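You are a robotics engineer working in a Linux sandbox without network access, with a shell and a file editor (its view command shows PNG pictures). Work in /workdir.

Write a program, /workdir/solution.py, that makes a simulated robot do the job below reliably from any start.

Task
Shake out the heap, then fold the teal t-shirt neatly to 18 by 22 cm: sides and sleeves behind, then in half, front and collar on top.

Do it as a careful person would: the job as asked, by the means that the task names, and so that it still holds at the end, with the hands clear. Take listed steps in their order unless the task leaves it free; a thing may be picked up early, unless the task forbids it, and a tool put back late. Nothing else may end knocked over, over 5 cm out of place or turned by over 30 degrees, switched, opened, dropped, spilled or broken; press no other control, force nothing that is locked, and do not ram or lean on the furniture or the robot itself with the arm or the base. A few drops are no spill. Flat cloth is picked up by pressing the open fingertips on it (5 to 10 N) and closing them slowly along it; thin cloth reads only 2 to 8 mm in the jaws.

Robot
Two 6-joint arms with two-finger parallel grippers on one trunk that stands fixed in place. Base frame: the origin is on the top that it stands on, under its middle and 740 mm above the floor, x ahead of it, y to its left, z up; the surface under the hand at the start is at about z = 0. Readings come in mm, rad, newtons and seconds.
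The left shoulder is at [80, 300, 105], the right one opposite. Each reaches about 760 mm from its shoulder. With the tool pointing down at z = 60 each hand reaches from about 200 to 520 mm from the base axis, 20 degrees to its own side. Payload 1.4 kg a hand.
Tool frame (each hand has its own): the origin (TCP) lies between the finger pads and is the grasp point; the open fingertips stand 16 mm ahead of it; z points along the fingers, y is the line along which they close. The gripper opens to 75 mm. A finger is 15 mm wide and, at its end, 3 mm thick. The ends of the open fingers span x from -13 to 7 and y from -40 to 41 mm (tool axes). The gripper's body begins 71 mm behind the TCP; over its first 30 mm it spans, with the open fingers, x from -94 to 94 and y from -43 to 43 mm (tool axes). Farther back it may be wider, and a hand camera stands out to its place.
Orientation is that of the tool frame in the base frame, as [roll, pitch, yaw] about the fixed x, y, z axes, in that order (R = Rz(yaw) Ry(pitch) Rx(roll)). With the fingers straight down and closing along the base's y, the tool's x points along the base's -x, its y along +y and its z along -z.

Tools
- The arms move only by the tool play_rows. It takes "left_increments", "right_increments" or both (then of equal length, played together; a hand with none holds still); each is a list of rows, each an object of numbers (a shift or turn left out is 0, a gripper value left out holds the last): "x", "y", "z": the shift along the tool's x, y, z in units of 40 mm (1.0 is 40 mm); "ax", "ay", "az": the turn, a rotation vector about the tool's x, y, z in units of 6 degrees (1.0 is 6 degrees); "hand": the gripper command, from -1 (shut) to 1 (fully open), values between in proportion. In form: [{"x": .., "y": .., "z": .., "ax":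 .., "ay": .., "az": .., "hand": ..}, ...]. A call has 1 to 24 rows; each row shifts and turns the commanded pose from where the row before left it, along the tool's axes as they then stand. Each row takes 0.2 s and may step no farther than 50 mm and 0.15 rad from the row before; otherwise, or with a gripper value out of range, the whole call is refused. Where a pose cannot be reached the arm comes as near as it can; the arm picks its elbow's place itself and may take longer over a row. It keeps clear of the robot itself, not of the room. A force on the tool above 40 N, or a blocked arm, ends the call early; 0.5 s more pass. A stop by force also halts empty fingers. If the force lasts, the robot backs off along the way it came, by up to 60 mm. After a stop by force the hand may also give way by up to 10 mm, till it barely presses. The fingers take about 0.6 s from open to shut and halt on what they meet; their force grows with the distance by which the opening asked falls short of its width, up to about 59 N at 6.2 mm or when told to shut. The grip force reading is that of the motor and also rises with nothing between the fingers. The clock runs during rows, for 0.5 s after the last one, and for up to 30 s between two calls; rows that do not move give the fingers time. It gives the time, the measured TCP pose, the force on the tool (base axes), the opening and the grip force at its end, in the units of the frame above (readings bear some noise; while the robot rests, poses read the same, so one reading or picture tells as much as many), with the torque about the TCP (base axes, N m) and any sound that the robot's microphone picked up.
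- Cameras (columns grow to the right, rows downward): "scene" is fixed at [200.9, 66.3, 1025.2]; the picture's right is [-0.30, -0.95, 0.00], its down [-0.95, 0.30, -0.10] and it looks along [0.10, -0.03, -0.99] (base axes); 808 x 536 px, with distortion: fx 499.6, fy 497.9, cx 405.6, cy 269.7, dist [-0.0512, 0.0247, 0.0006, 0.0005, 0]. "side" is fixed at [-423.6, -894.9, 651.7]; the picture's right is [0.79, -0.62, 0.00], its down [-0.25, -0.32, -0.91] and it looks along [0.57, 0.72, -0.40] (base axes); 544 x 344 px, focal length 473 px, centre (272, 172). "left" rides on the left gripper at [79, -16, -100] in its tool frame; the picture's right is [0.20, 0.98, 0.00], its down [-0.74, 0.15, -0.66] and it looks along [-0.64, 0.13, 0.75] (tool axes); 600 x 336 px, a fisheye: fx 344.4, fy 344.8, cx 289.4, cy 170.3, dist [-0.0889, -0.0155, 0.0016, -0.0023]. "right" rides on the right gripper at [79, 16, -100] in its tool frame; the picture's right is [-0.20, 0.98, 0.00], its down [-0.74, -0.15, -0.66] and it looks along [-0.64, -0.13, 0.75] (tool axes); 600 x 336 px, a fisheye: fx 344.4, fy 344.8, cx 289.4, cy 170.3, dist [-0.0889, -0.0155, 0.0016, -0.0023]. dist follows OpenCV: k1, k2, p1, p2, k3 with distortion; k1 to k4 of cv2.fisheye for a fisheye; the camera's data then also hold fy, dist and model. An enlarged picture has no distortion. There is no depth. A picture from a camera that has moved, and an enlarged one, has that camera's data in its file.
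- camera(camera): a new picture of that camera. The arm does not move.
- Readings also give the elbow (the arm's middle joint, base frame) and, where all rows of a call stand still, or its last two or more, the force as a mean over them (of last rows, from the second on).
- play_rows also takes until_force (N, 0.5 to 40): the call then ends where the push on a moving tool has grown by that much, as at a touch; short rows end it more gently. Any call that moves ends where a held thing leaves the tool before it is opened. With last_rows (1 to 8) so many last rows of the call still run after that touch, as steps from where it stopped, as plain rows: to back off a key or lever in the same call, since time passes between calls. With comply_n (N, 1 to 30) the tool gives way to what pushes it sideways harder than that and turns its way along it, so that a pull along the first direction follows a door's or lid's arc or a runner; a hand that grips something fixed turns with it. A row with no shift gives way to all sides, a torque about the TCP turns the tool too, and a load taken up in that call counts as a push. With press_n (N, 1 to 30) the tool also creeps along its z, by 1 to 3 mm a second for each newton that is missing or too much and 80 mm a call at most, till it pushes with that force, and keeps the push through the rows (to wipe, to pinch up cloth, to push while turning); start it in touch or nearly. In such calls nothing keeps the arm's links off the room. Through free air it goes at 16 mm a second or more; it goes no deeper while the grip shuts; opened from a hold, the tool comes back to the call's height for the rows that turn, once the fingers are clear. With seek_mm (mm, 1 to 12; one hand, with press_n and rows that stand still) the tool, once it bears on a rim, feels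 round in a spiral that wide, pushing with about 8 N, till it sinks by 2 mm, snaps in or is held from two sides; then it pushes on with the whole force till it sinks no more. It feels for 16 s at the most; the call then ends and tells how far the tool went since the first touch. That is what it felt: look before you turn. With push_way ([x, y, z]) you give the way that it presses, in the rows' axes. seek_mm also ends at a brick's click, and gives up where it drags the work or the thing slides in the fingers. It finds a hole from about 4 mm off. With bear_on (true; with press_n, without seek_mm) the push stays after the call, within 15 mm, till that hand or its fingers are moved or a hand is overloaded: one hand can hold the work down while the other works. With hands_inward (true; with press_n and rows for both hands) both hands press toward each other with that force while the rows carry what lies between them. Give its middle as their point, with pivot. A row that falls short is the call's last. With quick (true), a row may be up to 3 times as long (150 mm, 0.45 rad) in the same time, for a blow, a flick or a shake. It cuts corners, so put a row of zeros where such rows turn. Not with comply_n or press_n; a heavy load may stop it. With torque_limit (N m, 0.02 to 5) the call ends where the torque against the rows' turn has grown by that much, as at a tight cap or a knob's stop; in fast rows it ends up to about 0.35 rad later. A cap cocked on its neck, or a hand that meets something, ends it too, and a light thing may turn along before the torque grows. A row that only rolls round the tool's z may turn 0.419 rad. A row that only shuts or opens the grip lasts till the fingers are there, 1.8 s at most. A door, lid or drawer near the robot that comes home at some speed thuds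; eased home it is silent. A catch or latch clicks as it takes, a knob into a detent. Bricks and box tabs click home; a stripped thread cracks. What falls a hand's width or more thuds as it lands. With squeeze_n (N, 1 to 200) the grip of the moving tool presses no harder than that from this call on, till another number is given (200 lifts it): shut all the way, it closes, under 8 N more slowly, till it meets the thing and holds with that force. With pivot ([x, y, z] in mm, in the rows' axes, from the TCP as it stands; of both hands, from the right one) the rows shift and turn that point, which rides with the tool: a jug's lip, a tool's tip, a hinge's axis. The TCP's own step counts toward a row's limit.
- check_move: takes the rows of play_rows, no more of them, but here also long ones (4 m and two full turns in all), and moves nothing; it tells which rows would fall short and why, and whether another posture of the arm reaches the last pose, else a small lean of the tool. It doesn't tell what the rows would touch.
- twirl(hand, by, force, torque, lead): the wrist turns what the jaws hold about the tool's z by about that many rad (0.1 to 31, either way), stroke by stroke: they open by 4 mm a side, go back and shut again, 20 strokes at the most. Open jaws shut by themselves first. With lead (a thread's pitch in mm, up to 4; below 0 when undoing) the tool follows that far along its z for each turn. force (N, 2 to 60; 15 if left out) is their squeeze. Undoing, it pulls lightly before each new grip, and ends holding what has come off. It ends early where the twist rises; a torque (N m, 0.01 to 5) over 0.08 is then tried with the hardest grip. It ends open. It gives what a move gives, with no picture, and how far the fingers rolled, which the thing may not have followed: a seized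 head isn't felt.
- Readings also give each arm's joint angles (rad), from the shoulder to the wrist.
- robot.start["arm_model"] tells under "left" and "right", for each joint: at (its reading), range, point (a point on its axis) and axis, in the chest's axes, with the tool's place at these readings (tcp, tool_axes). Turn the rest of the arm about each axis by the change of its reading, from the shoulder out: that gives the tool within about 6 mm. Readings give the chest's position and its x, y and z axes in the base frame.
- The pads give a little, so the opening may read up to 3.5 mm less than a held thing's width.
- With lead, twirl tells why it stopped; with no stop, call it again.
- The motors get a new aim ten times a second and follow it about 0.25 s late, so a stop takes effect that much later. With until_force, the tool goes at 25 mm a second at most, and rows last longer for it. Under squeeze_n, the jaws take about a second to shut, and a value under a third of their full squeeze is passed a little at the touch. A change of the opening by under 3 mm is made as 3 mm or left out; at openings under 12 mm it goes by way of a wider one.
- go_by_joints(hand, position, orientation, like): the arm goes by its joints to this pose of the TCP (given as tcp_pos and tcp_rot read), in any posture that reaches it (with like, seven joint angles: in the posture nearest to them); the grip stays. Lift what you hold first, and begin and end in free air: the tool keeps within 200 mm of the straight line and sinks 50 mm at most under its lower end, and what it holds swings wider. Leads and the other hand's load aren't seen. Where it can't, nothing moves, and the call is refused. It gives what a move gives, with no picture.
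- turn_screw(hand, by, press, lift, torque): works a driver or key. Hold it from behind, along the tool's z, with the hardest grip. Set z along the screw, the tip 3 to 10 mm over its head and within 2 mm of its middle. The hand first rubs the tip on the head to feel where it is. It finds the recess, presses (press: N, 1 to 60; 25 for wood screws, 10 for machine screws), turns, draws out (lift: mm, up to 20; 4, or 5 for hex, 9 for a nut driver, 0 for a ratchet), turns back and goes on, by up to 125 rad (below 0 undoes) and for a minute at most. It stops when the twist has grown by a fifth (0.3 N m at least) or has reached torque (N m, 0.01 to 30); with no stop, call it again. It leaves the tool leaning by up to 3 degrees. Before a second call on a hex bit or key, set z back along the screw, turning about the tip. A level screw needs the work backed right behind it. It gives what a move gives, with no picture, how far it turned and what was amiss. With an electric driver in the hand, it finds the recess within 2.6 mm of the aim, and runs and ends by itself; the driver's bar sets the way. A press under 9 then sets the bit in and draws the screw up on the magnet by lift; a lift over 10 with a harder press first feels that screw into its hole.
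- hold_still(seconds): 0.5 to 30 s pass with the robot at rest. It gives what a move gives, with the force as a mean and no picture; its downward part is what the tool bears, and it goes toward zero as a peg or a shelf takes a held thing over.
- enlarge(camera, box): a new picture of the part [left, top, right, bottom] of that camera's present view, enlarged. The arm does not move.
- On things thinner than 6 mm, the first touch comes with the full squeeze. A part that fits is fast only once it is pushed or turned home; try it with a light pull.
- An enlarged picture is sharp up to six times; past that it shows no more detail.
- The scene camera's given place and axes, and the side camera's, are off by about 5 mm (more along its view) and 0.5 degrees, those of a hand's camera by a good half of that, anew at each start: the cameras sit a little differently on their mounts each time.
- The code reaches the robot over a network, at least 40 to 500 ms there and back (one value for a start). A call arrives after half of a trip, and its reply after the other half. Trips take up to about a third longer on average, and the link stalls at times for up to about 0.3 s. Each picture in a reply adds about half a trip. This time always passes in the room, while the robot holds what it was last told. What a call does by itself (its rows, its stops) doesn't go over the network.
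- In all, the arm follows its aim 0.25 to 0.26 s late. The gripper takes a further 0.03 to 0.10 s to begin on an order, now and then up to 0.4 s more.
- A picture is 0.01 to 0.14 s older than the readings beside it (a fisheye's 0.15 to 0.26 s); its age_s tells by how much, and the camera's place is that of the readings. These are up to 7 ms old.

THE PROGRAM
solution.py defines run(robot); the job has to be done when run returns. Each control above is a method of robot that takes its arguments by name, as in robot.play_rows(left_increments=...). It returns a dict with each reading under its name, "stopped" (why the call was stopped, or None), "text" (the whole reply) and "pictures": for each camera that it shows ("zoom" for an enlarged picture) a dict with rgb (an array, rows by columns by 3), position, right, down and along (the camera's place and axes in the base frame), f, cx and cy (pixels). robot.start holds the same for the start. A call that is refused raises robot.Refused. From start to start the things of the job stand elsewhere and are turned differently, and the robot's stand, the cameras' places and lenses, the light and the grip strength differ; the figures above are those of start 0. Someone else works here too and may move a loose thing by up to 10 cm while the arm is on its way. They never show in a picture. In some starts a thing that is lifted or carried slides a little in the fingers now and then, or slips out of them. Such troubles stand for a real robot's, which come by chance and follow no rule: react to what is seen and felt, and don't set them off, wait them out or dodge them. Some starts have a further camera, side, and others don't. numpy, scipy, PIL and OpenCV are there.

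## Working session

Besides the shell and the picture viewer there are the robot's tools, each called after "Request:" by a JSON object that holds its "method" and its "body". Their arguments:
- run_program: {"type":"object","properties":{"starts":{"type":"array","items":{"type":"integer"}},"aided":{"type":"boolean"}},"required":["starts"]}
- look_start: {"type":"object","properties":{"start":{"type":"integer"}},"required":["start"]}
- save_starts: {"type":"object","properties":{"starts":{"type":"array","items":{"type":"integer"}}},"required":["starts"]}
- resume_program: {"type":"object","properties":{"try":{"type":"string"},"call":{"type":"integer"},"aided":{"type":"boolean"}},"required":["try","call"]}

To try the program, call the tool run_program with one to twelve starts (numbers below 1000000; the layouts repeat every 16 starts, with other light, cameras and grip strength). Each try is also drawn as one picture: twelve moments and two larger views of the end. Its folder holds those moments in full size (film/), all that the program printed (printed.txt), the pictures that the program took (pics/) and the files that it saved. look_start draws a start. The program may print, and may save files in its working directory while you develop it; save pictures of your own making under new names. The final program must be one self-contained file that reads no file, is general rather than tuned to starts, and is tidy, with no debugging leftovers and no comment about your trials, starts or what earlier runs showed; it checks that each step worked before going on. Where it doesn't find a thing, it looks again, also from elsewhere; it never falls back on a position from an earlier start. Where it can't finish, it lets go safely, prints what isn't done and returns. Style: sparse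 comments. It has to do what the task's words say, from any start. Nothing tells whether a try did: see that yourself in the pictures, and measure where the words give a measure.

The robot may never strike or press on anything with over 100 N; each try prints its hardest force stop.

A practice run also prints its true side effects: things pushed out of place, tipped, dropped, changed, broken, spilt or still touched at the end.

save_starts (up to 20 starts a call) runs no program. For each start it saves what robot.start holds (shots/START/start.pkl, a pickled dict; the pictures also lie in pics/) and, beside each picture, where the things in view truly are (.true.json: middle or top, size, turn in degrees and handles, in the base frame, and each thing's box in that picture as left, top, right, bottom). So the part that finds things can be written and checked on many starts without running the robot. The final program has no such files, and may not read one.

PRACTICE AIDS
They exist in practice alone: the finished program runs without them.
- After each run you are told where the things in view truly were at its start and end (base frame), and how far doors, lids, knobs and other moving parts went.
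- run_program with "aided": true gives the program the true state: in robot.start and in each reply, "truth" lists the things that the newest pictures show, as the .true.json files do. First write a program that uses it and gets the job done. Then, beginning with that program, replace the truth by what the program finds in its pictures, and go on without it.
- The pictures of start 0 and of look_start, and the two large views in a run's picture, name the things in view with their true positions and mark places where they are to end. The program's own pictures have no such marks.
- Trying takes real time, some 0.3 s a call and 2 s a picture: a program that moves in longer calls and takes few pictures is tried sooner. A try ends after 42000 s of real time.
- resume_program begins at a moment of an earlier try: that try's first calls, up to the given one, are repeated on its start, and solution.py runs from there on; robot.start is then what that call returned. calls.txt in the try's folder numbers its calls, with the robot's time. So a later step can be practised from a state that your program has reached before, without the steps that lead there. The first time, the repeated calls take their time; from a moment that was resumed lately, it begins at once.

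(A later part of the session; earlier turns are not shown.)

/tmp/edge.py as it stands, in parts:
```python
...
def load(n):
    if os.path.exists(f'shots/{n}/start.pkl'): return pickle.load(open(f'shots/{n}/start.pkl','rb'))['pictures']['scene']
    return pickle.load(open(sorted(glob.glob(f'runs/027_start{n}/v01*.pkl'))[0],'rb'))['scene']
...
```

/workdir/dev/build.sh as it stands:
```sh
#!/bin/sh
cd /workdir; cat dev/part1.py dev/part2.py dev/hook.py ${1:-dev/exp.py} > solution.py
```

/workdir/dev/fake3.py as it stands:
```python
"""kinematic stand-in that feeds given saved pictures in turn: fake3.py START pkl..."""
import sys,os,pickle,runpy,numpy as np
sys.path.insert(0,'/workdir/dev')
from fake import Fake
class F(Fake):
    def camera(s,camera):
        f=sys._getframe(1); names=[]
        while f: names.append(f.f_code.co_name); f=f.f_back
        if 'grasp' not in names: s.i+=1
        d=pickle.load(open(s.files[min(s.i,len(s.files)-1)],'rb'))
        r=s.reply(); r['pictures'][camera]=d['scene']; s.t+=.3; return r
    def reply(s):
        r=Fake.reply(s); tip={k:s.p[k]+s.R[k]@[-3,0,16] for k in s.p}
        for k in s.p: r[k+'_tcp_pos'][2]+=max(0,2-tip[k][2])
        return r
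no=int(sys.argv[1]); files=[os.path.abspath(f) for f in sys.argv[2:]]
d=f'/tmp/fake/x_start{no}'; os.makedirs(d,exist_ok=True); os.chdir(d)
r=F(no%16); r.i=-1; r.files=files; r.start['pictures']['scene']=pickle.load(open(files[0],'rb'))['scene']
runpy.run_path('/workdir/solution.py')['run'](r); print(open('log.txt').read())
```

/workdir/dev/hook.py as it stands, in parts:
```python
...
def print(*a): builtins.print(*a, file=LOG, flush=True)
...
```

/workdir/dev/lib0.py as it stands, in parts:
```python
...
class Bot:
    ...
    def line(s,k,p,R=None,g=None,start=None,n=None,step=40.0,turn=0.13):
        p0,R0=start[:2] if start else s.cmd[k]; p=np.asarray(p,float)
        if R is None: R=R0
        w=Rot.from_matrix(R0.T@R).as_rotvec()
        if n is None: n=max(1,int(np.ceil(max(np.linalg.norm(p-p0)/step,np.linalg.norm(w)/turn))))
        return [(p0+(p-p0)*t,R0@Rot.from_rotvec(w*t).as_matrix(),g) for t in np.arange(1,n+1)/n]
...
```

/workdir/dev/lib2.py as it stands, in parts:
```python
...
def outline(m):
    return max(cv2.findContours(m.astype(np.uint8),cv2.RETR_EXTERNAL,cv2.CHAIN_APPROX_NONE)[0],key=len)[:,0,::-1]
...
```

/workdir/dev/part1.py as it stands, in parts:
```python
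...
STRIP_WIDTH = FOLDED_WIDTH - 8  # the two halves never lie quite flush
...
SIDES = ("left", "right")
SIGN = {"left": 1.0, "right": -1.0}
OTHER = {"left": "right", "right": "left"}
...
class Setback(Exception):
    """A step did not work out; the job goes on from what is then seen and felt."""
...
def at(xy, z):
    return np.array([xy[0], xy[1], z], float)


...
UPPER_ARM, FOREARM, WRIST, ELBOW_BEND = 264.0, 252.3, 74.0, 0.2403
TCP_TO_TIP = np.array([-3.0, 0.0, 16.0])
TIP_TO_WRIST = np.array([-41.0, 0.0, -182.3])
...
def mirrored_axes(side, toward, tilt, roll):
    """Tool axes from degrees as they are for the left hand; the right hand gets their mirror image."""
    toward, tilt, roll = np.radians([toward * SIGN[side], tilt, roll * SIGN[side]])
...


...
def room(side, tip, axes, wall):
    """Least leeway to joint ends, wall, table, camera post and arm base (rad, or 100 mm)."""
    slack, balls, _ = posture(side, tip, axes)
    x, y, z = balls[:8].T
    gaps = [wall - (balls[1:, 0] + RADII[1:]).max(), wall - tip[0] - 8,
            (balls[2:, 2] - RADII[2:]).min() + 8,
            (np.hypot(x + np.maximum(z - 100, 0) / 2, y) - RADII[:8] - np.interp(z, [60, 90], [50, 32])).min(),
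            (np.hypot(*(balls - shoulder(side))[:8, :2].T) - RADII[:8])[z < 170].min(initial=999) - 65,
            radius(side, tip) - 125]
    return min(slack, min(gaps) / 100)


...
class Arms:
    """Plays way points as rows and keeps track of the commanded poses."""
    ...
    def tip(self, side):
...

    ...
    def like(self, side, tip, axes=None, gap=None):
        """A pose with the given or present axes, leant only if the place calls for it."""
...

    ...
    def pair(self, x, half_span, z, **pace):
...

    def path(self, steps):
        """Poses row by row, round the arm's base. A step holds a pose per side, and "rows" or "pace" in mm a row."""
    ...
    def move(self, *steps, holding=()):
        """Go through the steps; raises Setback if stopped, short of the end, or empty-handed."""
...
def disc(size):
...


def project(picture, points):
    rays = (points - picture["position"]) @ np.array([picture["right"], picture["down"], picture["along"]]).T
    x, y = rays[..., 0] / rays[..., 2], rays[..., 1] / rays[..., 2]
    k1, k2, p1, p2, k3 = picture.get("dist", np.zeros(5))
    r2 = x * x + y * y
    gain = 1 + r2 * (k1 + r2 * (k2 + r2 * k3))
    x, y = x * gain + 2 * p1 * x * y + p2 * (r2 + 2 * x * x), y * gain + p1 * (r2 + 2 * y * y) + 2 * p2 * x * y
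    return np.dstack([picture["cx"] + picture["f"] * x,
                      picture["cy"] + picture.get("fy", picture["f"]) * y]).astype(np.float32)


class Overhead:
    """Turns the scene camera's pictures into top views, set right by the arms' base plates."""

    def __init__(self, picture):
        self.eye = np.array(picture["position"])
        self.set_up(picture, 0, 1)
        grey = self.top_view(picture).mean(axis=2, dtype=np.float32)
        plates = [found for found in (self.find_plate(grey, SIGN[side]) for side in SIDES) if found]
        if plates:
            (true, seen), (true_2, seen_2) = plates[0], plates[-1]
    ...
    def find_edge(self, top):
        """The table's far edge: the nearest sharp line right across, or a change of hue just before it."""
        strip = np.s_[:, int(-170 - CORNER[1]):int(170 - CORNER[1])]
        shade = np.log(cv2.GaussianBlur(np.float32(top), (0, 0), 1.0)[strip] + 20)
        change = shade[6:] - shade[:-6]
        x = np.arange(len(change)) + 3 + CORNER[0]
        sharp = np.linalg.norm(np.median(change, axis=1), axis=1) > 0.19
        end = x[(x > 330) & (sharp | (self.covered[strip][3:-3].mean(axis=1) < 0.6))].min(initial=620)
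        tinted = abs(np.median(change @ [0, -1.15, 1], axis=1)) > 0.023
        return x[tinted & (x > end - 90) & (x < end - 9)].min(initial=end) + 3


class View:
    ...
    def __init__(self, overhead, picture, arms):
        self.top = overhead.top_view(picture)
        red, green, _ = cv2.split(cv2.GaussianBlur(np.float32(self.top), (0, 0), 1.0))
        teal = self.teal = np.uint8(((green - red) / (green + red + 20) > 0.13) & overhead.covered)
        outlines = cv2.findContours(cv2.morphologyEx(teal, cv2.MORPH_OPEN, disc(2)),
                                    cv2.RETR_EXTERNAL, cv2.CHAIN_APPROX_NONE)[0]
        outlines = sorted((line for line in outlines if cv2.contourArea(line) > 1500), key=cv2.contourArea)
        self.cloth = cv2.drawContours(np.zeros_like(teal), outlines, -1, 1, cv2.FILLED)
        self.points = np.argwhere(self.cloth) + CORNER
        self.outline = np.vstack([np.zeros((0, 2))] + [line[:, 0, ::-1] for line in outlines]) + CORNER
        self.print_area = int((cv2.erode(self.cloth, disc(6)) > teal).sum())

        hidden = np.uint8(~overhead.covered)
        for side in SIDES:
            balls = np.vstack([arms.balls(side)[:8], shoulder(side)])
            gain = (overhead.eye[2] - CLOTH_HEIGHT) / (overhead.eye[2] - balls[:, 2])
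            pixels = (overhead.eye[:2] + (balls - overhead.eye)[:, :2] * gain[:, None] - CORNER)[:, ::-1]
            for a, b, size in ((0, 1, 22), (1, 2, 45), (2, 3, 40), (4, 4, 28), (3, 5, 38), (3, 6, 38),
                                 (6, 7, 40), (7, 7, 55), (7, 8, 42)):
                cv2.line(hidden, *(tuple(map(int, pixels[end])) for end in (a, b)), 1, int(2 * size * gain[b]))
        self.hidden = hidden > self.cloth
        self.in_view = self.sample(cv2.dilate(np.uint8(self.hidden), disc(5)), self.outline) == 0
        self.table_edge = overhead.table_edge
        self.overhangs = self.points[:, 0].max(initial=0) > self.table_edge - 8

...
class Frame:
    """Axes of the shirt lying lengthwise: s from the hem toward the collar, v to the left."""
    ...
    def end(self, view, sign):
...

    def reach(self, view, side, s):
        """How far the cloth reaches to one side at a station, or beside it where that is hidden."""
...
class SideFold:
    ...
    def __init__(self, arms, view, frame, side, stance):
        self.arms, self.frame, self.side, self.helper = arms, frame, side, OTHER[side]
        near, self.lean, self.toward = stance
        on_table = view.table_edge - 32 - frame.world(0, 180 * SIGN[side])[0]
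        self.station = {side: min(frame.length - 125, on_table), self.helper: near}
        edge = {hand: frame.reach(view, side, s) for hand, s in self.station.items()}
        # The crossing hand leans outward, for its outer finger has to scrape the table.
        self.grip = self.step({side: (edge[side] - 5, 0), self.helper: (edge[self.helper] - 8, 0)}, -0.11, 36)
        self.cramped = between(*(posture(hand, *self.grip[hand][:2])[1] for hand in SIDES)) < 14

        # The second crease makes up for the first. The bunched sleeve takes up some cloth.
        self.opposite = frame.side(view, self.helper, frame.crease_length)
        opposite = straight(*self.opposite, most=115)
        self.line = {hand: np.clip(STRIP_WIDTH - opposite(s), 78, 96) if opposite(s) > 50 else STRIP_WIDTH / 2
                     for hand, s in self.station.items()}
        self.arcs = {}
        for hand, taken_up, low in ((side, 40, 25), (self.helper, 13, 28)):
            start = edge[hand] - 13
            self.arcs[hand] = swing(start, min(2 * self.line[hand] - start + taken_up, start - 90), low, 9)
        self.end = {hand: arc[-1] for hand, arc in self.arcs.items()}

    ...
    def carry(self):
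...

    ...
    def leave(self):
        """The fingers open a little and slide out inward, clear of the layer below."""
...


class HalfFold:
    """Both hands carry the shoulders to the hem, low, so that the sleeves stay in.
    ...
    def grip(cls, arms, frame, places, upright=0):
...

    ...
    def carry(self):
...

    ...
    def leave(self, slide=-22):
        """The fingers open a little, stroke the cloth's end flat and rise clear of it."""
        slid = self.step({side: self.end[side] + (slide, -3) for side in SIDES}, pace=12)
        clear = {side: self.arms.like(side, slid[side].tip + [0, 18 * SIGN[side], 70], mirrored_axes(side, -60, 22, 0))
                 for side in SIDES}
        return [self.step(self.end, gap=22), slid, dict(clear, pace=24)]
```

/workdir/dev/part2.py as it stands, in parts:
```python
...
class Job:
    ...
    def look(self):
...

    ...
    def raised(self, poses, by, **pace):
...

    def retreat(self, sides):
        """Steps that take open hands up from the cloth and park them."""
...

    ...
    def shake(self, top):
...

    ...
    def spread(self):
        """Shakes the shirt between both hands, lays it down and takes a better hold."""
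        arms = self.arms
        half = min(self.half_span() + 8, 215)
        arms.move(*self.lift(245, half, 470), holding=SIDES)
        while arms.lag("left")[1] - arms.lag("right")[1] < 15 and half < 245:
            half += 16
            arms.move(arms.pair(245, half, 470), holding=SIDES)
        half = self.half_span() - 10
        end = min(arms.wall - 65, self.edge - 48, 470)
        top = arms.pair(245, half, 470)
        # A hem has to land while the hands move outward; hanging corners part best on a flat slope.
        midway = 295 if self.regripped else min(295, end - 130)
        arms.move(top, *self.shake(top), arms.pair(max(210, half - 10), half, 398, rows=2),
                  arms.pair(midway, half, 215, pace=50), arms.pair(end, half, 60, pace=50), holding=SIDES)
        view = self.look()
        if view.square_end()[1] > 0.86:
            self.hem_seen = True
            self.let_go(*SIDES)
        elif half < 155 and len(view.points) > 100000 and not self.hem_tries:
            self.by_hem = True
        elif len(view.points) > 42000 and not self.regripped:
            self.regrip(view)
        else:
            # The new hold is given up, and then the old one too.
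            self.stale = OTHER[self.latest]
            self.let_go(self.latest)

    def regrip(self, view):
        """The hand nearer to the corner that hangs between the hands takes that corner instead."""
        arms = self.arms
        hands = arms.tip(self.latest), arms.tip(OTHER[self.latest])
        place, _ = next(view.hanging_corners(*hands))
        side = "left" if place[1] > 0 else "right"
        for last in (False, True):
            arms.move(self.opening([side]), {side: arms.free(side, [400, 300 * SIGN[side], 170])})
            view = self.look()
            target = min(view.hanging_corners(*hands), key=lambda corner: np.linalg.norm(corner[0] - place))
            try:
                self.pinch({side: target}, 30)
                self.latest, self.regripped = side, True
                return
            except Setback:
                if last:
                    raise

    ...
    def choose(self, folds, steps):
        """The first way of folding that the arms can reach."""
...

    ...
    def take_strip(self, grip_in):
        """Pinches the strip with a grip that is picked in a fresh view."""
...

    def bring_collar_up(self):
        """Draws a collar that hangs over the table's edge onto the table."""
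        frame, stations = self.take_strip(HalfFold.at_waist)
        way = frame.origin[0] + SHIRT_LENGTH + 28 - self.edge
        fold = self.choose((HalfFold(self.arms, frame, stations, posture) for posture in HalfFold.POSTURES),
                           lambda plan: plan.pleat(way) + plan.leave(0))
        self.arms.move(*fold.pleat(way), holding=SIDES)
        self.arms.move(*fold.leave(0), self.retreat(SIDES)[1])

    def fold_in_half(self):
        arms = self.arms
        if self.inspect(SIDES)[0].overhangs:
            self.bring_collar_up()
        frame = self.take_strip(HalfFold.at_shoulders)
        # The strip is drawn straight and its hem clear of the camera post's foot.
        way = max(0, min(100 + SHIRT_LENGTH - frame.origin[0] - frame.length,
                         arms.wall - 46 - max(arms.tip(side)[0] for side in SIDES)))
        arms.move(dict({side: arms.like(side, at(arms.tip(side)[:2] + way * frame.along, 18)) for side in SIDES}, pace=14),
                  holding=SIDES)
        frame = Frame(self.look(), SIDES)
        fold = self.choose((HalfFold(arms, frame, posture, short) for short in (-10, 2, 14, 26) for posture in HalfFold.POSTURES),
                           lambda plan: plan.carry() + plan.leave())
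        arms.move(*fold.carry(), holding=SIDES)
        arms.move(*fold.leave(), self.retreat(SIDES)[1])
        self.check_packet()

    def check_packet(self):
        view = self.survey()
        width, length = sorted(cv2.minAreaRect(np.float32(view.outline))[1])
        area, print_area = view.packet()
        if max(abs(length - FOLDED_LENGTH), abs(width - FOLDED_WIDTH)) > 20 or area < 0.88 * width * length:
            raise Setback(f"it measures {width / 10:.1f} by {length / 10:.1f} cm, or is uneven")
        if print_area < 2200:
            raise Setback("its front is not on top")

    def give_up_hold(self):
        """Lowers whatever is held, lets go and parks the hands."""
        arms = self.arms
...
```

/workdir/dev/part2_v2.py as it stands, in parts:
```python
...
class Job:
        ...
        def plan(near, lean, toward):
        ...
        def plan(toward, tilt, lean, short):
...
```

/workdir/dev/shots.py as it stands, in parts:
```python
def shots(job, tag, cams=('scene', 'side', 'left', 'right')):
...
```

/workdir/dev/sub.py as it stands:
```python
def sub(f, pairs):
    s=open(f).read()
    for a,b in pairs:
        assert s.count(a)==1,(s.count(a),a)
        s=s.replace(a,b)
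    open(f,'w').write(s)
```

View /workdir/dev/m.png

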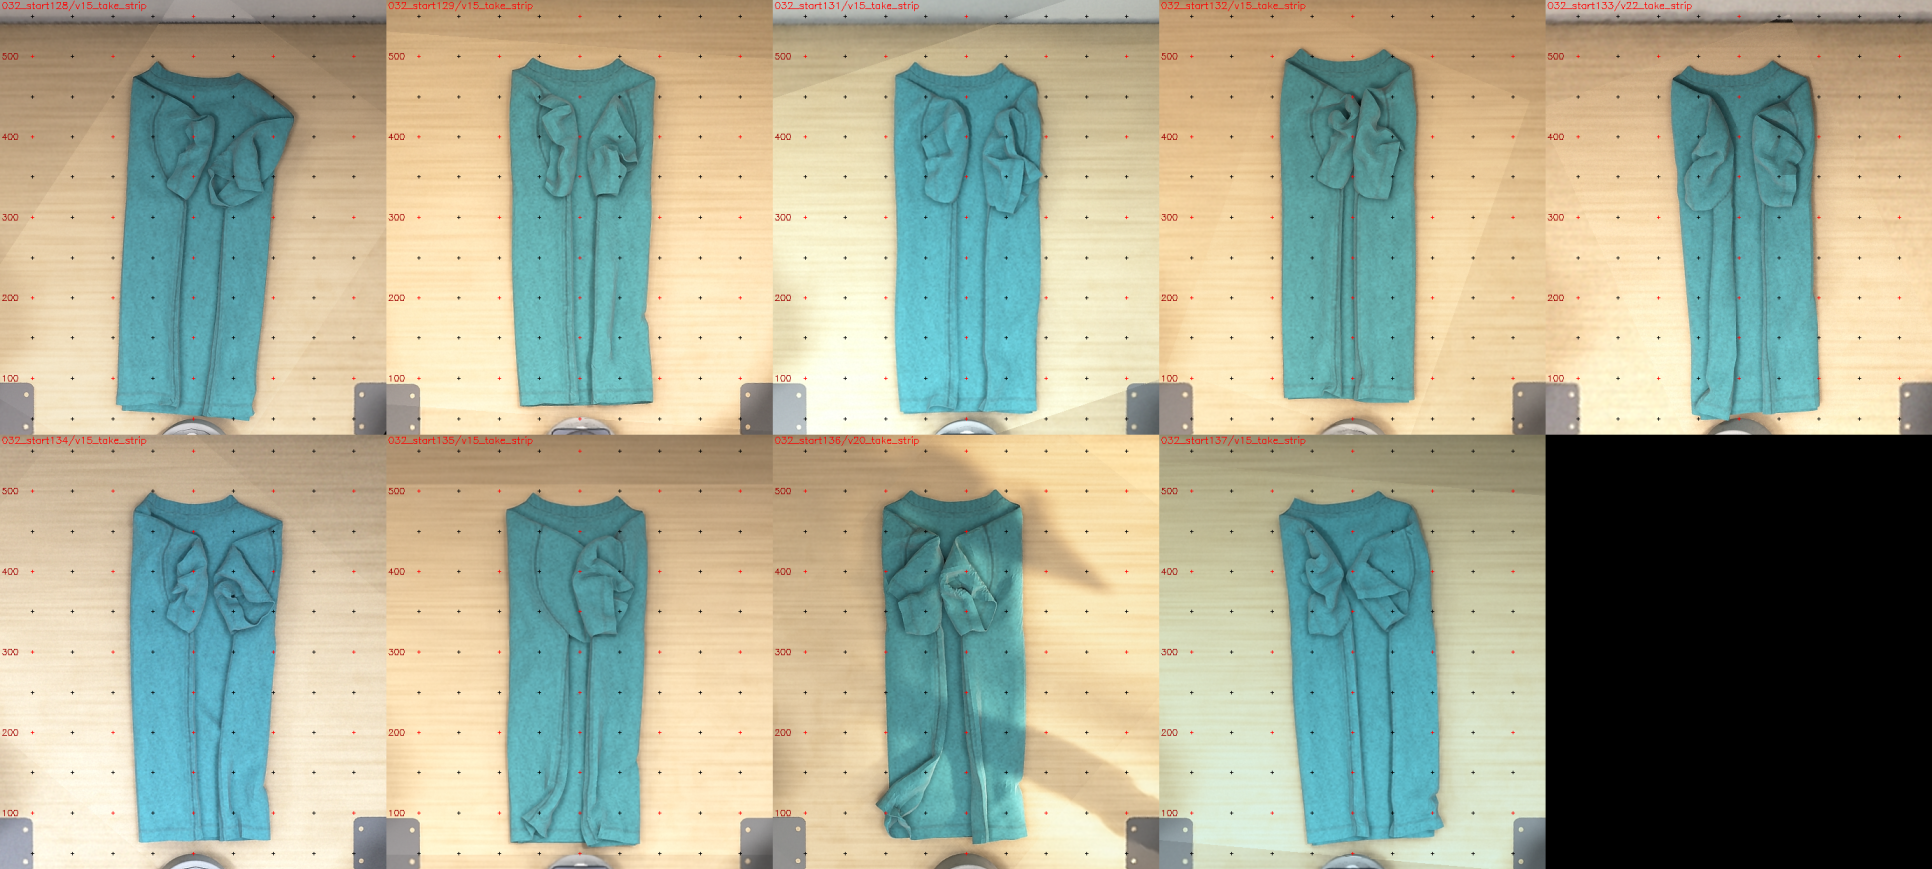

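```bash
cd /workdir; grep -h "^folded" runs/032_*/log.txt; python3 - <<'EOF'
import sys; sys.path.insert(0,'dev')
from sub import sub
sub('dev/part1.py',[
("""        self.line = {hand: np.clip(STRIP_WIDTH - opposite(s), 78, 96) if opposite(s) > 50 else STRIP_WIDTH / 2
                     for hand, s in self.station.items()}
        self.arcs = {}
        for hand, taken_up, low in ((side, 40, 25), (self.helper, 13, 28)):
            start = edge[hand] - 13
""","""        self.line, self.arcs = {}, {}
        for hand, widest, taken_up, low in ((side, 90, 40, 25), (self.helper, 96, 13, 28)):
            start, across = edge[hand] - 13, opposite(self.station[hand])
            self.line[hand] = np.clip(STRIP_WIDTH - across, 78, widest) if across > 50 else STRIP_WIDTH / 2
"""),
("""        slid = self.step({side: self.end[side] + (slide, -3) for side in SIDES}, pace=12)
        clear = {side: self.arms.like(side, slid[side].tip + [0, 18 * SIGN[side], 70], mirrored_axes(side, -60, 22, 0))
                 for side in SIDES}
        return [self.step(self.end, gap=22), slid, dict(clear, pace=24)]
""","""        slid = self.step({side: self.end[side] + (slide, -3) for side in SIDES}, pace=12)
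        clear = {side: self.arms.like(side, slid[side].tip + [2, 22 * SIGN[side], 70], mirrored_axes(side, -58, 27, 0))
                 for side in SIDES}
        return [self.step(self.end, gap=22), slid, dict(clear, pace=24)]
"""),
])
sub('dev/part2.py',[
("""        end = min(arms.wall - 65, self.edge - 48, 470)
        top = arms.pair(245, half, 470)
        # A hem has to land while the hands move outward; hanging corners part best on a flat slope.
        midway = 295 if self.regripped else min(295, end - 130)
        arms.move(top, *self.shake(top), arms.pair(max(210, half - 10), half, 398, rows=2),
                  arms.pair(midway, half, 215, pace=50), arms.pair(end, half, 60, pace=50), holding=SIDES)
        view = self.look()
""","""        end = min(arms.wall - 65, 470)
        top = arms.pair(245, half, 470)
        arms.move(top, *self.shake(top), arms.pair(max(210, half - 10), half, 398, rows=2),
                  arms.pair(295, half, 215, pace=50), arms.pair(end, half, 60, pace=50), holding=SIDES)
        view, hands = self.look(), (arms.tip(self.latest), arms.tip(OTHER[self.latest]))
        if end > self.edge - 40:  # nothing is let go beyond the table's edge
            arms.move(arms.pair(end - 25, half, 85, pace=35), arms.pair(self.edge - 48, half, 75, pace=35), holding=SIDES)
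"""),
("            self.regrip(view)\n","            self.regrip(view, hands)\n"),
("""    def regrip(self, view):""","""    def regrip(self, view, hands):"""),
("""        hands = arms.tip(self.latest), arms.tip(OTHER[self.latest])
        place, _""","""        place, _"""),
("""        self.arms.move(*fold.leave(0), self.retreat(SIDES)[1])
""","""        self.withdraw(fold.leave(0))
"""),
("""    def bring_collar_up(self):""","""    def withdraw(self, steps):
        \"\"\"Lets go step by step. One that is cut short does no harm: the next view tells how the cloth lies.\"\"\"
        for step in [*steps, self.arms.pair(230, 220, 120)]:
            with suppress(Setback):
                self.arms.move(step)

    def bring_collar_up(self):"""),
("""        frame = self.take_strip(HalfFold.at_shoulders)
""","""        frame, stations = self.take_strip(HalfFold.at_shoulders)
"""),
("""        arms.move(dict({side: arms.like(side, at(arms.tip(side)[:2] + way * frame.along, 18)) for side in SIDES}, pace=14),
                  holding=SIDES)
        frame = Frame(self.look(), SIDES)
        fold = self.choose((HalfFold(arms, frame, posture, short) for short in (-10, 2, 14, 26) for posture in HalfFold.POSTURES),
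                           lambda plan: plan.carry() + plan.leave())
        arms.move(*fold.carry(), holding=SIDES)
        arms.move(*fold.leave(), self.retreat(SIDES)[1])
""","""        drawn = {side: arms.like(side, at(arms.tip(side)[:2] + way * frame.along, 18)) for side in SIDES}
        arms.move(dict(drawn, pace=14), self.raised(drawn, 74, pace=20), holding=SIDES)
        frame = Frame(self.look(), SIDES)
        plans = (HalfFold(arms, frame, stations, posture, short) for short in (-10, 2, 14, 26) for posture in HalfFold.POSTURES)
        fold = self.choose(plans, lambda plan: plan.carry() + plan.leave())
        arms.move(*fold.carry(), holding=SIDES)
        self.withdraw(fold.leave())
"""),
("""            raise Setback("its front is not on top")
""","""            raise Setback("its front is not on top")
        if np.hypot(*view.outline.T).min() < POST_FOOT + 5:
            raise Setback("it lies against the camera post")
"""),
])
sub('dev/part1.py',[
("TCP_TO_TIP = np.array","POST_FOOT = 50.0  # radius of the camera post's foot, at the origin\nTCP_TO_TIP = np.array"),
("np.interp(z, [60, 90], [50, 32])","np.interp(z, [60, 90], [POST_FOOT, 32])"),
])
EOF
sh dev/build.sh; python3 dev/fake3.py 129 runs/032_start129/v*.pkl | tail -22 | cut -c1-200; sed -n 72,80p runs/030_start114/calls.txt; ls runs/030_start114/*.pkl; tail -20 runs/030_start114/log.txt | cut -c1-200
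```

```text
folded 209.26663208007812 209.59426879882812 0.9314634689060017 5869 48.08326112068523
folded 177.17555236816406 221.09629821777344 0.9788154658738357 5246 69.0
folded 184.0 222.0 0.9483206032119075 5661 55.65968020030299
folded 178.80369567871094 215.0064697265625 0.9683968130676355 5898 61.98386886924694
folded 196.2842254638672 214.0109405517578 0.901088520829899 6377 44.721359549995796
folded 180.1262969970703 212.981201171875 0.9717826926354726 5593 70.00714249274856
folded 184.43350219726562 213.0181121826172 0.9592320899183686 6165 59.00847396772772
folded 207.2483367919922 220.9607391357422 0.9105828618906273 5019 64.03124237432849
#74 [107.0|2] grasp l [476  71   2] e[0 0 9] F[0 0 0] o36.0 f0 t0 | r [478 -59   2] e[0 0 9] F[0 0 0] o36.0 f0 t-0
#75 [108.1|2] grasp l [476  71   2] e[ 0  0 19] F[0 0 0] o4 f0 t0 | r [478 -59   2] e[ 0  0 19] F[0 0 0] o4 f0 t-0
#76 [110.4|2] fold_in_half l [507  71  92] e[0 0 0] F[0 0 0] o4 f0 t0 | r [509 -59  92] e[0 0 0] F[0 0 0] o4 f0 t-0
#77    v16_fold_in_half area 71110 print 3 open 0.19 top 97.0 [[200, -353, 2], [222, -298, 1], [221, -237, 1], [264, -386, 1], [250, -312, 61]]
frame [100.    -7.59] [1.   0.01] 437.7971069271188
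   side left [81. 83. 84. 85. 85. 85. 85. 85. 85. 84. 84. 84. 85. 86. 87. 86. 75.]
   side right [83. 83. 82. 84. 84. 84. 85. 85. 85. 86. 85. 84. 85. 86. 85. 83. 51.]
   halffold ((-70, 26, 8), -10) {'left': (np.float64(407.45430058032315), np.float64(75.41323841061403)), 'right': (np.float64(408.62096316444536), np.float64(-54.59075324921703))}
    ? arms apart (11, 'row', 19, 'balls', 5, 5)
    ? arms apart (14, 'row', 16, 'balls', 5, 5)
#79 [114.8|2] fold_in_half l [122  68  18] e[0 0 0] F[0 0 0] o4 f0 t8 | r [122 -62  18] e[0 0 0] F[0 0 0] o4 f0 t-8
    ? arms apart (14, 'row', 0, 'balls', 5, 5)
#80 [115.7|2] withdraw l [122  68  18] e[0 0 0] F[0 0 0] o22.0 f0 t8 | r [122 -62  18] e[0 0 0] F[0 0 0] o22.0 f0 t-8
    ? arms apart (11, 'row', 1, 'balls', 5, 5)
#81 [116.8|2] withdraw l [100  68  15] e[0 0 0] F[0 0 0] o22.0 f0 t8 | r [100 -62  15] e[0 0 0] F[0 0 0] o22.0 f0 t-8
#82 [118.3|2] withdraw l [102  90  85] e[0 0 0] F[0 0 0] o22.0 f0 t0 | r [102 -84  85] e[0 0 0] F[0 0 0] o22.0 f0 t-0
#83 [119.8|2] withdraw l [230 220 120] e[0 0 0] F[0 0 0] o22.0 f0 t-0 | r [ 230 -220  120] e[0 0 0] F[0 0 0] o22.0 f0 t-0
#84 [121.5|2] survey l [290 410 165] e[0 0 0] F[0 0 0] o75.0 f0 t-0 | r [ 290 -410  165] e[0 0 0] F[0 0 0] o75.0 f0 t-0
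#85    v17_check_packet area 31762 print 1074 open 0.19 top 97.0 [[200, -353, 2], [222, -298, 1], [221, -237, 1], [264, -386, 1], [250, -312, 61]]
folded 177.16079711914062 221.4378662109375 0.9771066429409384 5244 69.72087205421343
The shirt is shaken out and folded.

72 133.9 s play_rows
73 136.4 s play_rows
74 139.9 s play_rows
75 140.2 s camera
76 140.5 s enlarge
77 140.8 s camera
78 141.1 s enlarge
79 143.1 s play_rows
80 143.3 s camera
runs/030_start114/v01_take_hold.pkl
runs/030_start114/v02_take_tail.pkl
runs/030_start114/v03_take_tail.pkl
runs/030_start114/v04_spread.pkl
runs/030_start114/v05_regrip.pkl
runs/030_start114/v06_spread.pkl
runs/030_start114/v07_take_hold.pkl
runs/030_start114/v08_lay_by_hem.pkl
runs/030_start114/v09_lay_by_hem.pkl
runs/030_start114/v10_fold_side.pkl
runs/030_start114/v11_fold_side.pkl
runs/030_start114/v12_fold_in_half.pkl
runs/030_start114/v13_take_strip.pkl
runs/030_start114/v14_take_strip.pkl
#89 [155.2|5260] grasp r [313 -78  20] e[ 0 -4 27] F[-10  -7  24] o35.6 f0 t-1
   ! ['stopped in row 2 (right hand): the force on the tool passed its limit at 40 N (the readings are from after the stop); the commanded pose is now the measured one']
#90 [156.6|5300] grasp r [319 -78  23] e[0 0 0] F[0 0 0] o0.0 f0 t-2
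setback: a move ended early: stopped in row 2 (right hand): the force on the tool passed its limit at 40 N (the readings are from after the stop); the commanded pose is now the measured one
#91 [159.7|5369] let_go l [293 406 164] e[ 3 -4 -1] F[-3 -2 -3] o74.5 f0 t-4 | r [ 291 -409  162] e[ 1  1 -3] F[-2  1 -1] o75.1 f0 t0
setback: the folded strip could not be picked up
Traceback (most recent call last):
  File "solution.py", line 1136, in run
    try: experiment(Spy(robot))
         ~~~~~~~~~~^^^^^^^^^^^^
  File "solution.py", line 1166, in experiment
    full_run(robot)
    ~~~~~~~~^^^^^^^
  File "solution.py", line 1030, in run
    stage()
    ~~~~~^^
  File "solution.py", line 1164, in half
    raise Timeout()
<run_path>.Timeout
```

```bash
cd /workdir; python3 - <<'EOF'
import sys; sys.path.insert(0,'dev')
from sub import sub
sub('dev/part1.py',[
("slid = self.step({side: self.end[side] + (slide, -3) for side in SIDES}, pace=12)","slid = self.step({side: self.end[side] + (slide, -3) for side in SIDES}, gap=22, pace=12)"),
("mirrored_axes(side, -58, 27, 0))","mirrored_axes(side, -58, 27, 0), 22)"),
])
EOF
cat > dev/exp_pleat.py <<'EOF'
def experiment(robot):
    job = Job(robot); print('edge', job.edge)
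    job.fold_in_half()
EOF
sh dev/build.sh dev/exp_pleat.py; grep -n "v12_fold_in_half" -A22 runs/030_start114/log.txt | cut -c1-200
```

```text
91:#75    v12_fold_in_half area 57473 print 0 open 0.42 top 28.0 [[95, -27, 22], [104, 37, 25], [431, 90, -23], [436, -87, 7], [415, 14, -93]]
92-frame [ 81.53 -20.41] [1.   0.06] 428.0
93-   side left [84. 81. 73. 75. 79. 80. 82. 83. 86. 89. 90. 89. 88. 99. 78. 51.]
94-   side right [ 75.  76.  77.  78.  80.  82.  84.  85.  86.  86.  85.  83.  98.  95.  82. -44.]
95-#77    v13_take_strip area 57472 print 0 open 0.42 top 28.0 [[95, -27, 22], [104, 37, 25], [431, 90, -23], [436, -87, 7], [415, 14, -93]]
96-frame [ 81.42 -20.62] [1.   0.07] 428.0
97-   side left [84. 80. 73. 76. 79. 80. 82. 83. 86. 89. 90. 89. 89. 99. 77. 51.]
98-   side right [ 74.  76.  77.  78.  80.  82.  84.  85.  86.  86.  85.  83.  98.  96.  82. -44.]
99-    pinch left [300.9   70.64] closing 49 fingers [ 0.41 -0.36 -0.84]
100-    pinch right [310.88 -81.05] closing 139 fingers [ 0.36  0.41 -0.84]
101-#79 [143.1|5039] grasp l [303  71  65] e[3 0 5] F[ 1 -1  2] o35.6 f0 t-0 | r [314 -82  64] e[ 4 -1  4] F[0 0 2] o35.9 f0 t-0
102-   ! ['stopped in row 3 (right hand): the force on the tool passed its limit at 40 N (the readings are from after the stop); the commanded pose is now the measured one']
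103-#81 [144.7|5061] grasp l [300  73  16] e[0 0 0] F[ 1 -2 -1] o35.6 f0 t-0 | r [312 -82  23] e[0 0 0] F[-2  0  3] o35.9 f0 t-0
104-setback: a move ended early: stopped in row 3 (right hand): the force on the tool passed its limit at 40 N (the readings are from after the stop); the commanded pose is now the measured one
105-#82 [147.3|5125] let_go l [291 410 166] e[1 0 1] F[ 0 -1 -1] o74.8 f0 t-0 | r [ 290 -408  164] e[ 0  2 -1] F[-3  1 -2] o74.8 f0 t0
106-#83    v14_take_strip area 57015 print 0 open 0.42 top 29.0 [[97, -23, 21], [109, 41, 26], [431, 91, -24], [436, -87, 5], [414, 14, -94]]
107-frame [ 84.63 -18.06] [1.   0.06] 428.0
108-   side left [82. 81. 74. 76. 79. 81. 81. 83. 86. 88. 89. 88. 88. 97. 73.]
109-   side right [76. 76. 78. 79. 81. 83. 84. 84. 84. 87. 86. 83. 99. 95. 79.]
110-    pinch left [304.67  71.78] closing 48 fingers [ 0.41 -0.36 -0.84]
111-    pinch right [313.69 -79.54] closing 138 fingers [ 0.36  0.41 -0.84]
112-#85 [149.9|5135] grasp l [307  71  70] e[ 2 -1 10] F[ 1  1 -1] o35.6 f0 t-0 | r [316 -79  64] e[2 0 4] F[1 2 1] o35.9 f0 t-0
113-#87 [151.6|5160] grasp l [314  62  13] e[10 -9 20] F[0 2 5] o35.6 f0 t-0 | r [313 -78  20] e[ 0  1 27] F[-9 -6 25] o35.6 f0 t-0
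```

Request:
{"method": "resume_program", "body": {"try": "030_start114", "call": 77, "aided": true}}

```text
start 114: the program ran to its end; ended at 152 s after 12 calls; force stops 0; side effects: tee is still touched; picture: runs/037_start114/film.png
truly, at the start (base frame, mm): teal t-shirt middle [167.0, 102.0, 32.0], its own corners (two of the hem, then the upper outer ends) [[201.0, 117.0, 2.0], [168.0, 66.0, 1.0], [158.0, 7.0, 1.0], [144.0, 161.0, 1.0]], the middle of its top edge [144.0, 86.0, 61.0], 19% lying open; beige diamond middle [240.0, 517.0, 8.0], turned 86.0 degrees; beige diamond middle [165.0, 517.0, 8.0], turned 112.0 degrees; beige diamond middle [240.0, 602.0, 8.0], turned 110.0 degrees; black diamond middle [90.0, 517.0, 17.0], turned 74.0 degrees
truly, at the end (base frame, mm): teal t-shirt middle [320.0, 2.0, 0.0], its own corners (two of the hem, then the upper outer ends) [[126.0, -33.0, 17.0], [135.0, 45.0, 25.0], [425.0, 101.0, -27.0], [446.0, -74.0, -29.0]], the middle of its top edge [415.0, 31.0, -101.0], 39% lying open; beige diamond middle [240.0, 517.0, 8.0], turned 86.0 degrees
```

```bash
cd /workdir; cut -c1-260 runs/037_start114/log.txt; python3 dev/top.py dev/m.png 3 runs/037_start114/v*.pkl
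```

```text
began 19:08:22 /workdir/runs/037_start114
edge 456.0
#1    v01_fold_in_half area 57446 print 0 open 0.42 top 28.0 [[95, -27, 22], [104, 37, 25], [431, 90, -23], [436, -87, 7], [415, 14, -93]]
frame [ 82.05 -20.59] [1.   0.07] 428.0
   side left [84. 81. 73. 76. 79. 81. 82. 84. 86. 89. 90. 89. 89. 99. 79. 51.]
   side right [ 74.  76.  76.  78.  80.  81.  83.  85.  85.  86.  84.  83.  98.  95.  83. -45.]
#3    v02_take_strip area 57457 print 0 open 0.42 top 28.0 [[95, -27, 22], [104, 37, 25], [431, 90, -23], [436, -87, 7], [415, 14, -93]]
frame [ 81.96 -20.52] [1.   0.07] 428.0
   side left [84. 81. 73. 76. 79. 80. 82. 84. 86. 89. 90. 89. 89. 99. 79. 51.]
   side right [ 74.  76.  76.  78.  80.  82.  84.  85.  86.  86.  84.  83.  98.  95.  82. -45.]
    pinch left [301.24  72.53] closing 49 fingers [ 0.29 -0.26 -0.92]
    pinch right [311.53 -81.54] closing 139 fingers [ 0.26  0.29 -0.92]
#5 [144.2|2072] grasp l [295  79  64] e[-6  6  4] F[-1  1  0] o35.6 f0 t-0 | r [318 -85  65] e[ 6 -3  5] F[-2 -2 -1] o35.9 f0 t0
#7 [145.8|2083] grasp l [301  70   9] e[ 0 -2 16] F[-1  1  8] o35.6 f0 t-0 | r [319 -75  15] e[11  2 22] F[-1 -2 13] o35.9 f0 t0
#8 [147.3|2104] grasp l [302  66  10] e[ 1 -6 17] F[-1  1  6] o0.0 f46 t-1 | r [317 -69  16] e[ 9  8 23] F[-1 -1 11] o0.0 f44 t2
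#9 [149.0|2134] grasp l [295  71   9] e[-3  2 16] F[-3  1 13] o35.9 f0 t-5 | r [315 -69  17] e[11  5 24] F[-2  0 13] o35.9 f0 t5
#10 [150.3|2156] grasp l [300  67   9] e[ 2 -1 16] F[-1  2  8] o1.9 f59 t-5 | r [320 -69  16] e[16  5 23] F[ 0 -1 12] o1.6 f59 t4
   halffold ({'left': np.float64(224.99999999999997), 'right': np.float64(225.00000000000003)}, (-70, 26, 8)) {'left': (np.float64(224.99999999999997), np.float64(73.27076236505744)), 'right': (np.float64(225.00000000000003), np.float64(-64.00779874639746))}
   ! ['stopped in row 4 (right hand): the held thing left the tool; the commanded pose is now the measured one']
#12 [152.1|2182] bring_collar_up l [279  67  57] e[0 0 0] F[ 2 -1  0] o1.9 f59 t0 | r [300 -68  61] e[0 0 0] F[1 1 1] o0.0 f46 t-0
Traceback (most recent call last):
  File "solution.py", line 1179, in run
    try: experiment(Spy(robot))
         ~~~~~~~~~~^^^^^^^^^^^^
  File "solution.py", line 1183, in experiment
    job.fold_in_half()
    ~~~~~~~~~~~~~~~~^^
  File "solution.py", line 1025, in fold_in_half
    self.bring_collar_up()
    ~~~~~~~~~~~~~~~~~~~~^^
  File "solution.py", line 1019, in bring_collar_up
    self.arms.move(*fold.pleat(way), holding=SIDES)
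    ~~~~~~~~~~~~~~^^^^^^^^^^^^^^^^^^^^^^^^^^^^^^^^^
  File "solution.py", line 1100, in move
    try: _move(self, *steps, **kw)
         ~~~~~^^^^^^^^^^^^^^^^^^^^
  File "solution.py", line 291, in move
    raise Setback(f"a move ended early: {self.state['stopped']}")
<run_path>.Setback: a move ended early: stopped in row 4 (right hand): the held thing left the tool; the commanded pose is now the measured one
```

View /workdir/dev/m.png

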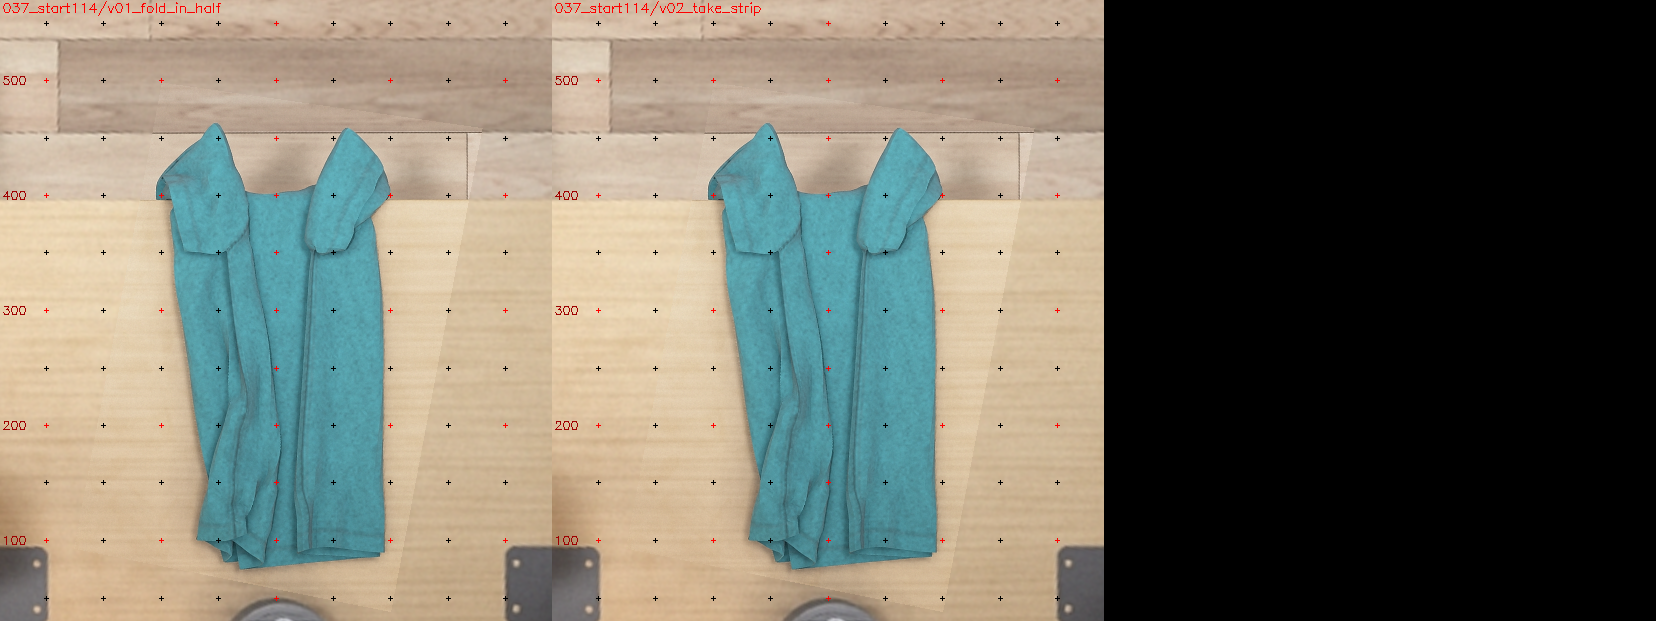

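```bash
cd /workdir; python3 - <<'EOF'
import sys; sys.path.insert(0,'dev')
from sub import sub
sub('dev/part1.py',[
("""        shade = np.log(cv2.GaussianBlur(np.float32(top), (0, 0), 1.0)[strip] + 20)
""","""        shade = np.log(cv2.GaussianBlur(np.float32(top), (0, 0), 1.0)[strip] + 20)
        shade[cv2.dilate(teal_in(top), disc(4))[strip] > 0] = np.nan
"""),
("np.linalg.norm(np.median(change, axis=1), axis=1)","np.linalg.norm(np.nanmedian(change, axis=1), axis=1)"),
("abs(np.median(change @ [0, -1.15, 1], axis=1))","abs(np.nanmedian(change @ [0, -1.15, 1], axis=1))"),
("""def project(picture, points):""","""def teal_in(image):
    red, green, _ = cv2.split(cv2.GaussianBlur(np.float32(image), (0, 0), 1.0))
    return np.uint8((green - red) / (green + red + 20) > 0.13)


def project(picture, points):"""),
("""        red, green, _ = cv2.split(cv2.GaussianBlur(np.float32(self.top), (0, 0), 1.0))
        teal = self.teal = np.uint8(((green - red) / (green + red + 20) > 0.13) & overhead.covered)
""","""        teal = self.teal = teal_in(self.top) * overhead.covered
"""),
])
exec(open('dev/part1.py').read())
import pickle,glob,os
res={}
for f in sorted(glob.glob('shots/*/start.pkl'),key=lambda f:int(f.split('/')[1])):
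    n=int(f.split('/')[1]); res.setdefault(n%16,[]).append(int(Overhead(pickle.load(open(f,'rb'))['pictures']['scene']).table_edge))
for d in sorted(glob.glob('runs/03[027]_*')):
    f=sorted(glob.glob(d+'/v*.pkl'))[0]; res[int(d.split('start')[1])%16].append(int(Overhead(pickle.load(open(f,'rb'))['scene']).table_edge))
for k,v in res.items(): print(k,v)
EOF
cat dev/shots.py > dev/exp_pleat.py; cat >> dev/exp_pleat.py <<'EOF'
INSET = 24
def at_waist(cls, arms, view, frame):
    return cls.grip(arms, frame, {side: (225, SIGN[side] * (frame.reach(view, side, 225) - INSET)) for side in SIDES}, 12)
HalfFold.at_waist = classmethod(at_waist)
def experiment(robot):
    job = Job(robot); print('edge', job.edge); n = [0]
    real = Arms.move
    def move(self, *steps, **kw):
        who = sys._getframe(1).f_code.co_name
        try: real(self, *steps, **kw)
        finally:
            if who in ('grasp', 'bring_collar_up') and n[0] < 7:
                n[0] += 1; shots(job, str(n[0]), ('left', 'right'))
    Arms.move = move
    job.fold_in_half()
EOF
sh dev/build.sh dev/exp_pleat.py
```

```text
0 [545, 541, 542, 541]
1 [595, 595, 595, 595]
2 [399, 397, 400, 398, 397, 408, 398, 398, 397, 397, 399, 397, 398]
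3 [547, 546, 546]
4 [594, 589, 593, 591]
5 [547, 541, 541]
6 [589, 591, 591]
7 [589, 593, 597, 598]
8 [596, 591, 590]
9 [591, 595, 591, 595]
10 [546, 541]
11 [547, 545, 544]
12 [591, 593]
13 [591, 591, 595]
14 [592, 595, 596]
15 [590, 591, 598]
```

Request:
{"method": "resume_program", "body": {"try": "030_start114", "call": 77, "aided": true}}

```text
start 114: the program ran to its end; ended at 188 s after 46 calls; force stops 0; side effects: none; picture: runs/038_start114/film.png
truly, at the start (base frame, mm): teal t-shirt middle [167.0, 102.0, 32.0], its own corners (two of the hem, then the upper outer ends) [[201.0, 117.0, 2.0], [168.0, 66.0, 1.0], [158.0, 7.0, 1.0], [144.0, 161.0, 1.0]], the middle of its top edge [144.0, 86.0, 61.0], 19% lying open; beige diamond middle [240.0, 517.0, 8.0], turned 86.0 degrees; beige diamond middle [165.0, 517.0, 8.0], turned 112.0 degrees; beige diamond middle [240.0, 602.0, 8.0], turned 110.0 degrees; black diamond middle [90.0, 517.0, 17.0], turned 74.0 degrees
truly, at the end (base frame, mm): teal t-shirt middle [291.0, -2.0, 15.0], its own corners (two of the hem, then the upper outer ends) [[127.0, -22.0, 21.0], [135.0, 40.0, 25.0], [341.0, 68.0, 8.0], [353.0, -41.0, 17.0]], the middle of its top edge [265.0, 0.0, 15.0], 33% lying open; beige diamond middle [240.0, 517.0, 8.0], turned 86.0 degrees; beige diamond middle [165.0, 517.0, 8.0], turned 112.0 degrees; beige diamond middle [240.0, 602.0, 8.0], turned 110.0 degrees; black diamond middle [90.0, 517.0, 17.0], turned 74.0 degrees; black diamond middle [165.0, 602.0, 17.0], turned 69.0 degrees; gold diamond middle [90.0, 602.0, 13.0], turned 116.0 degrees
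```

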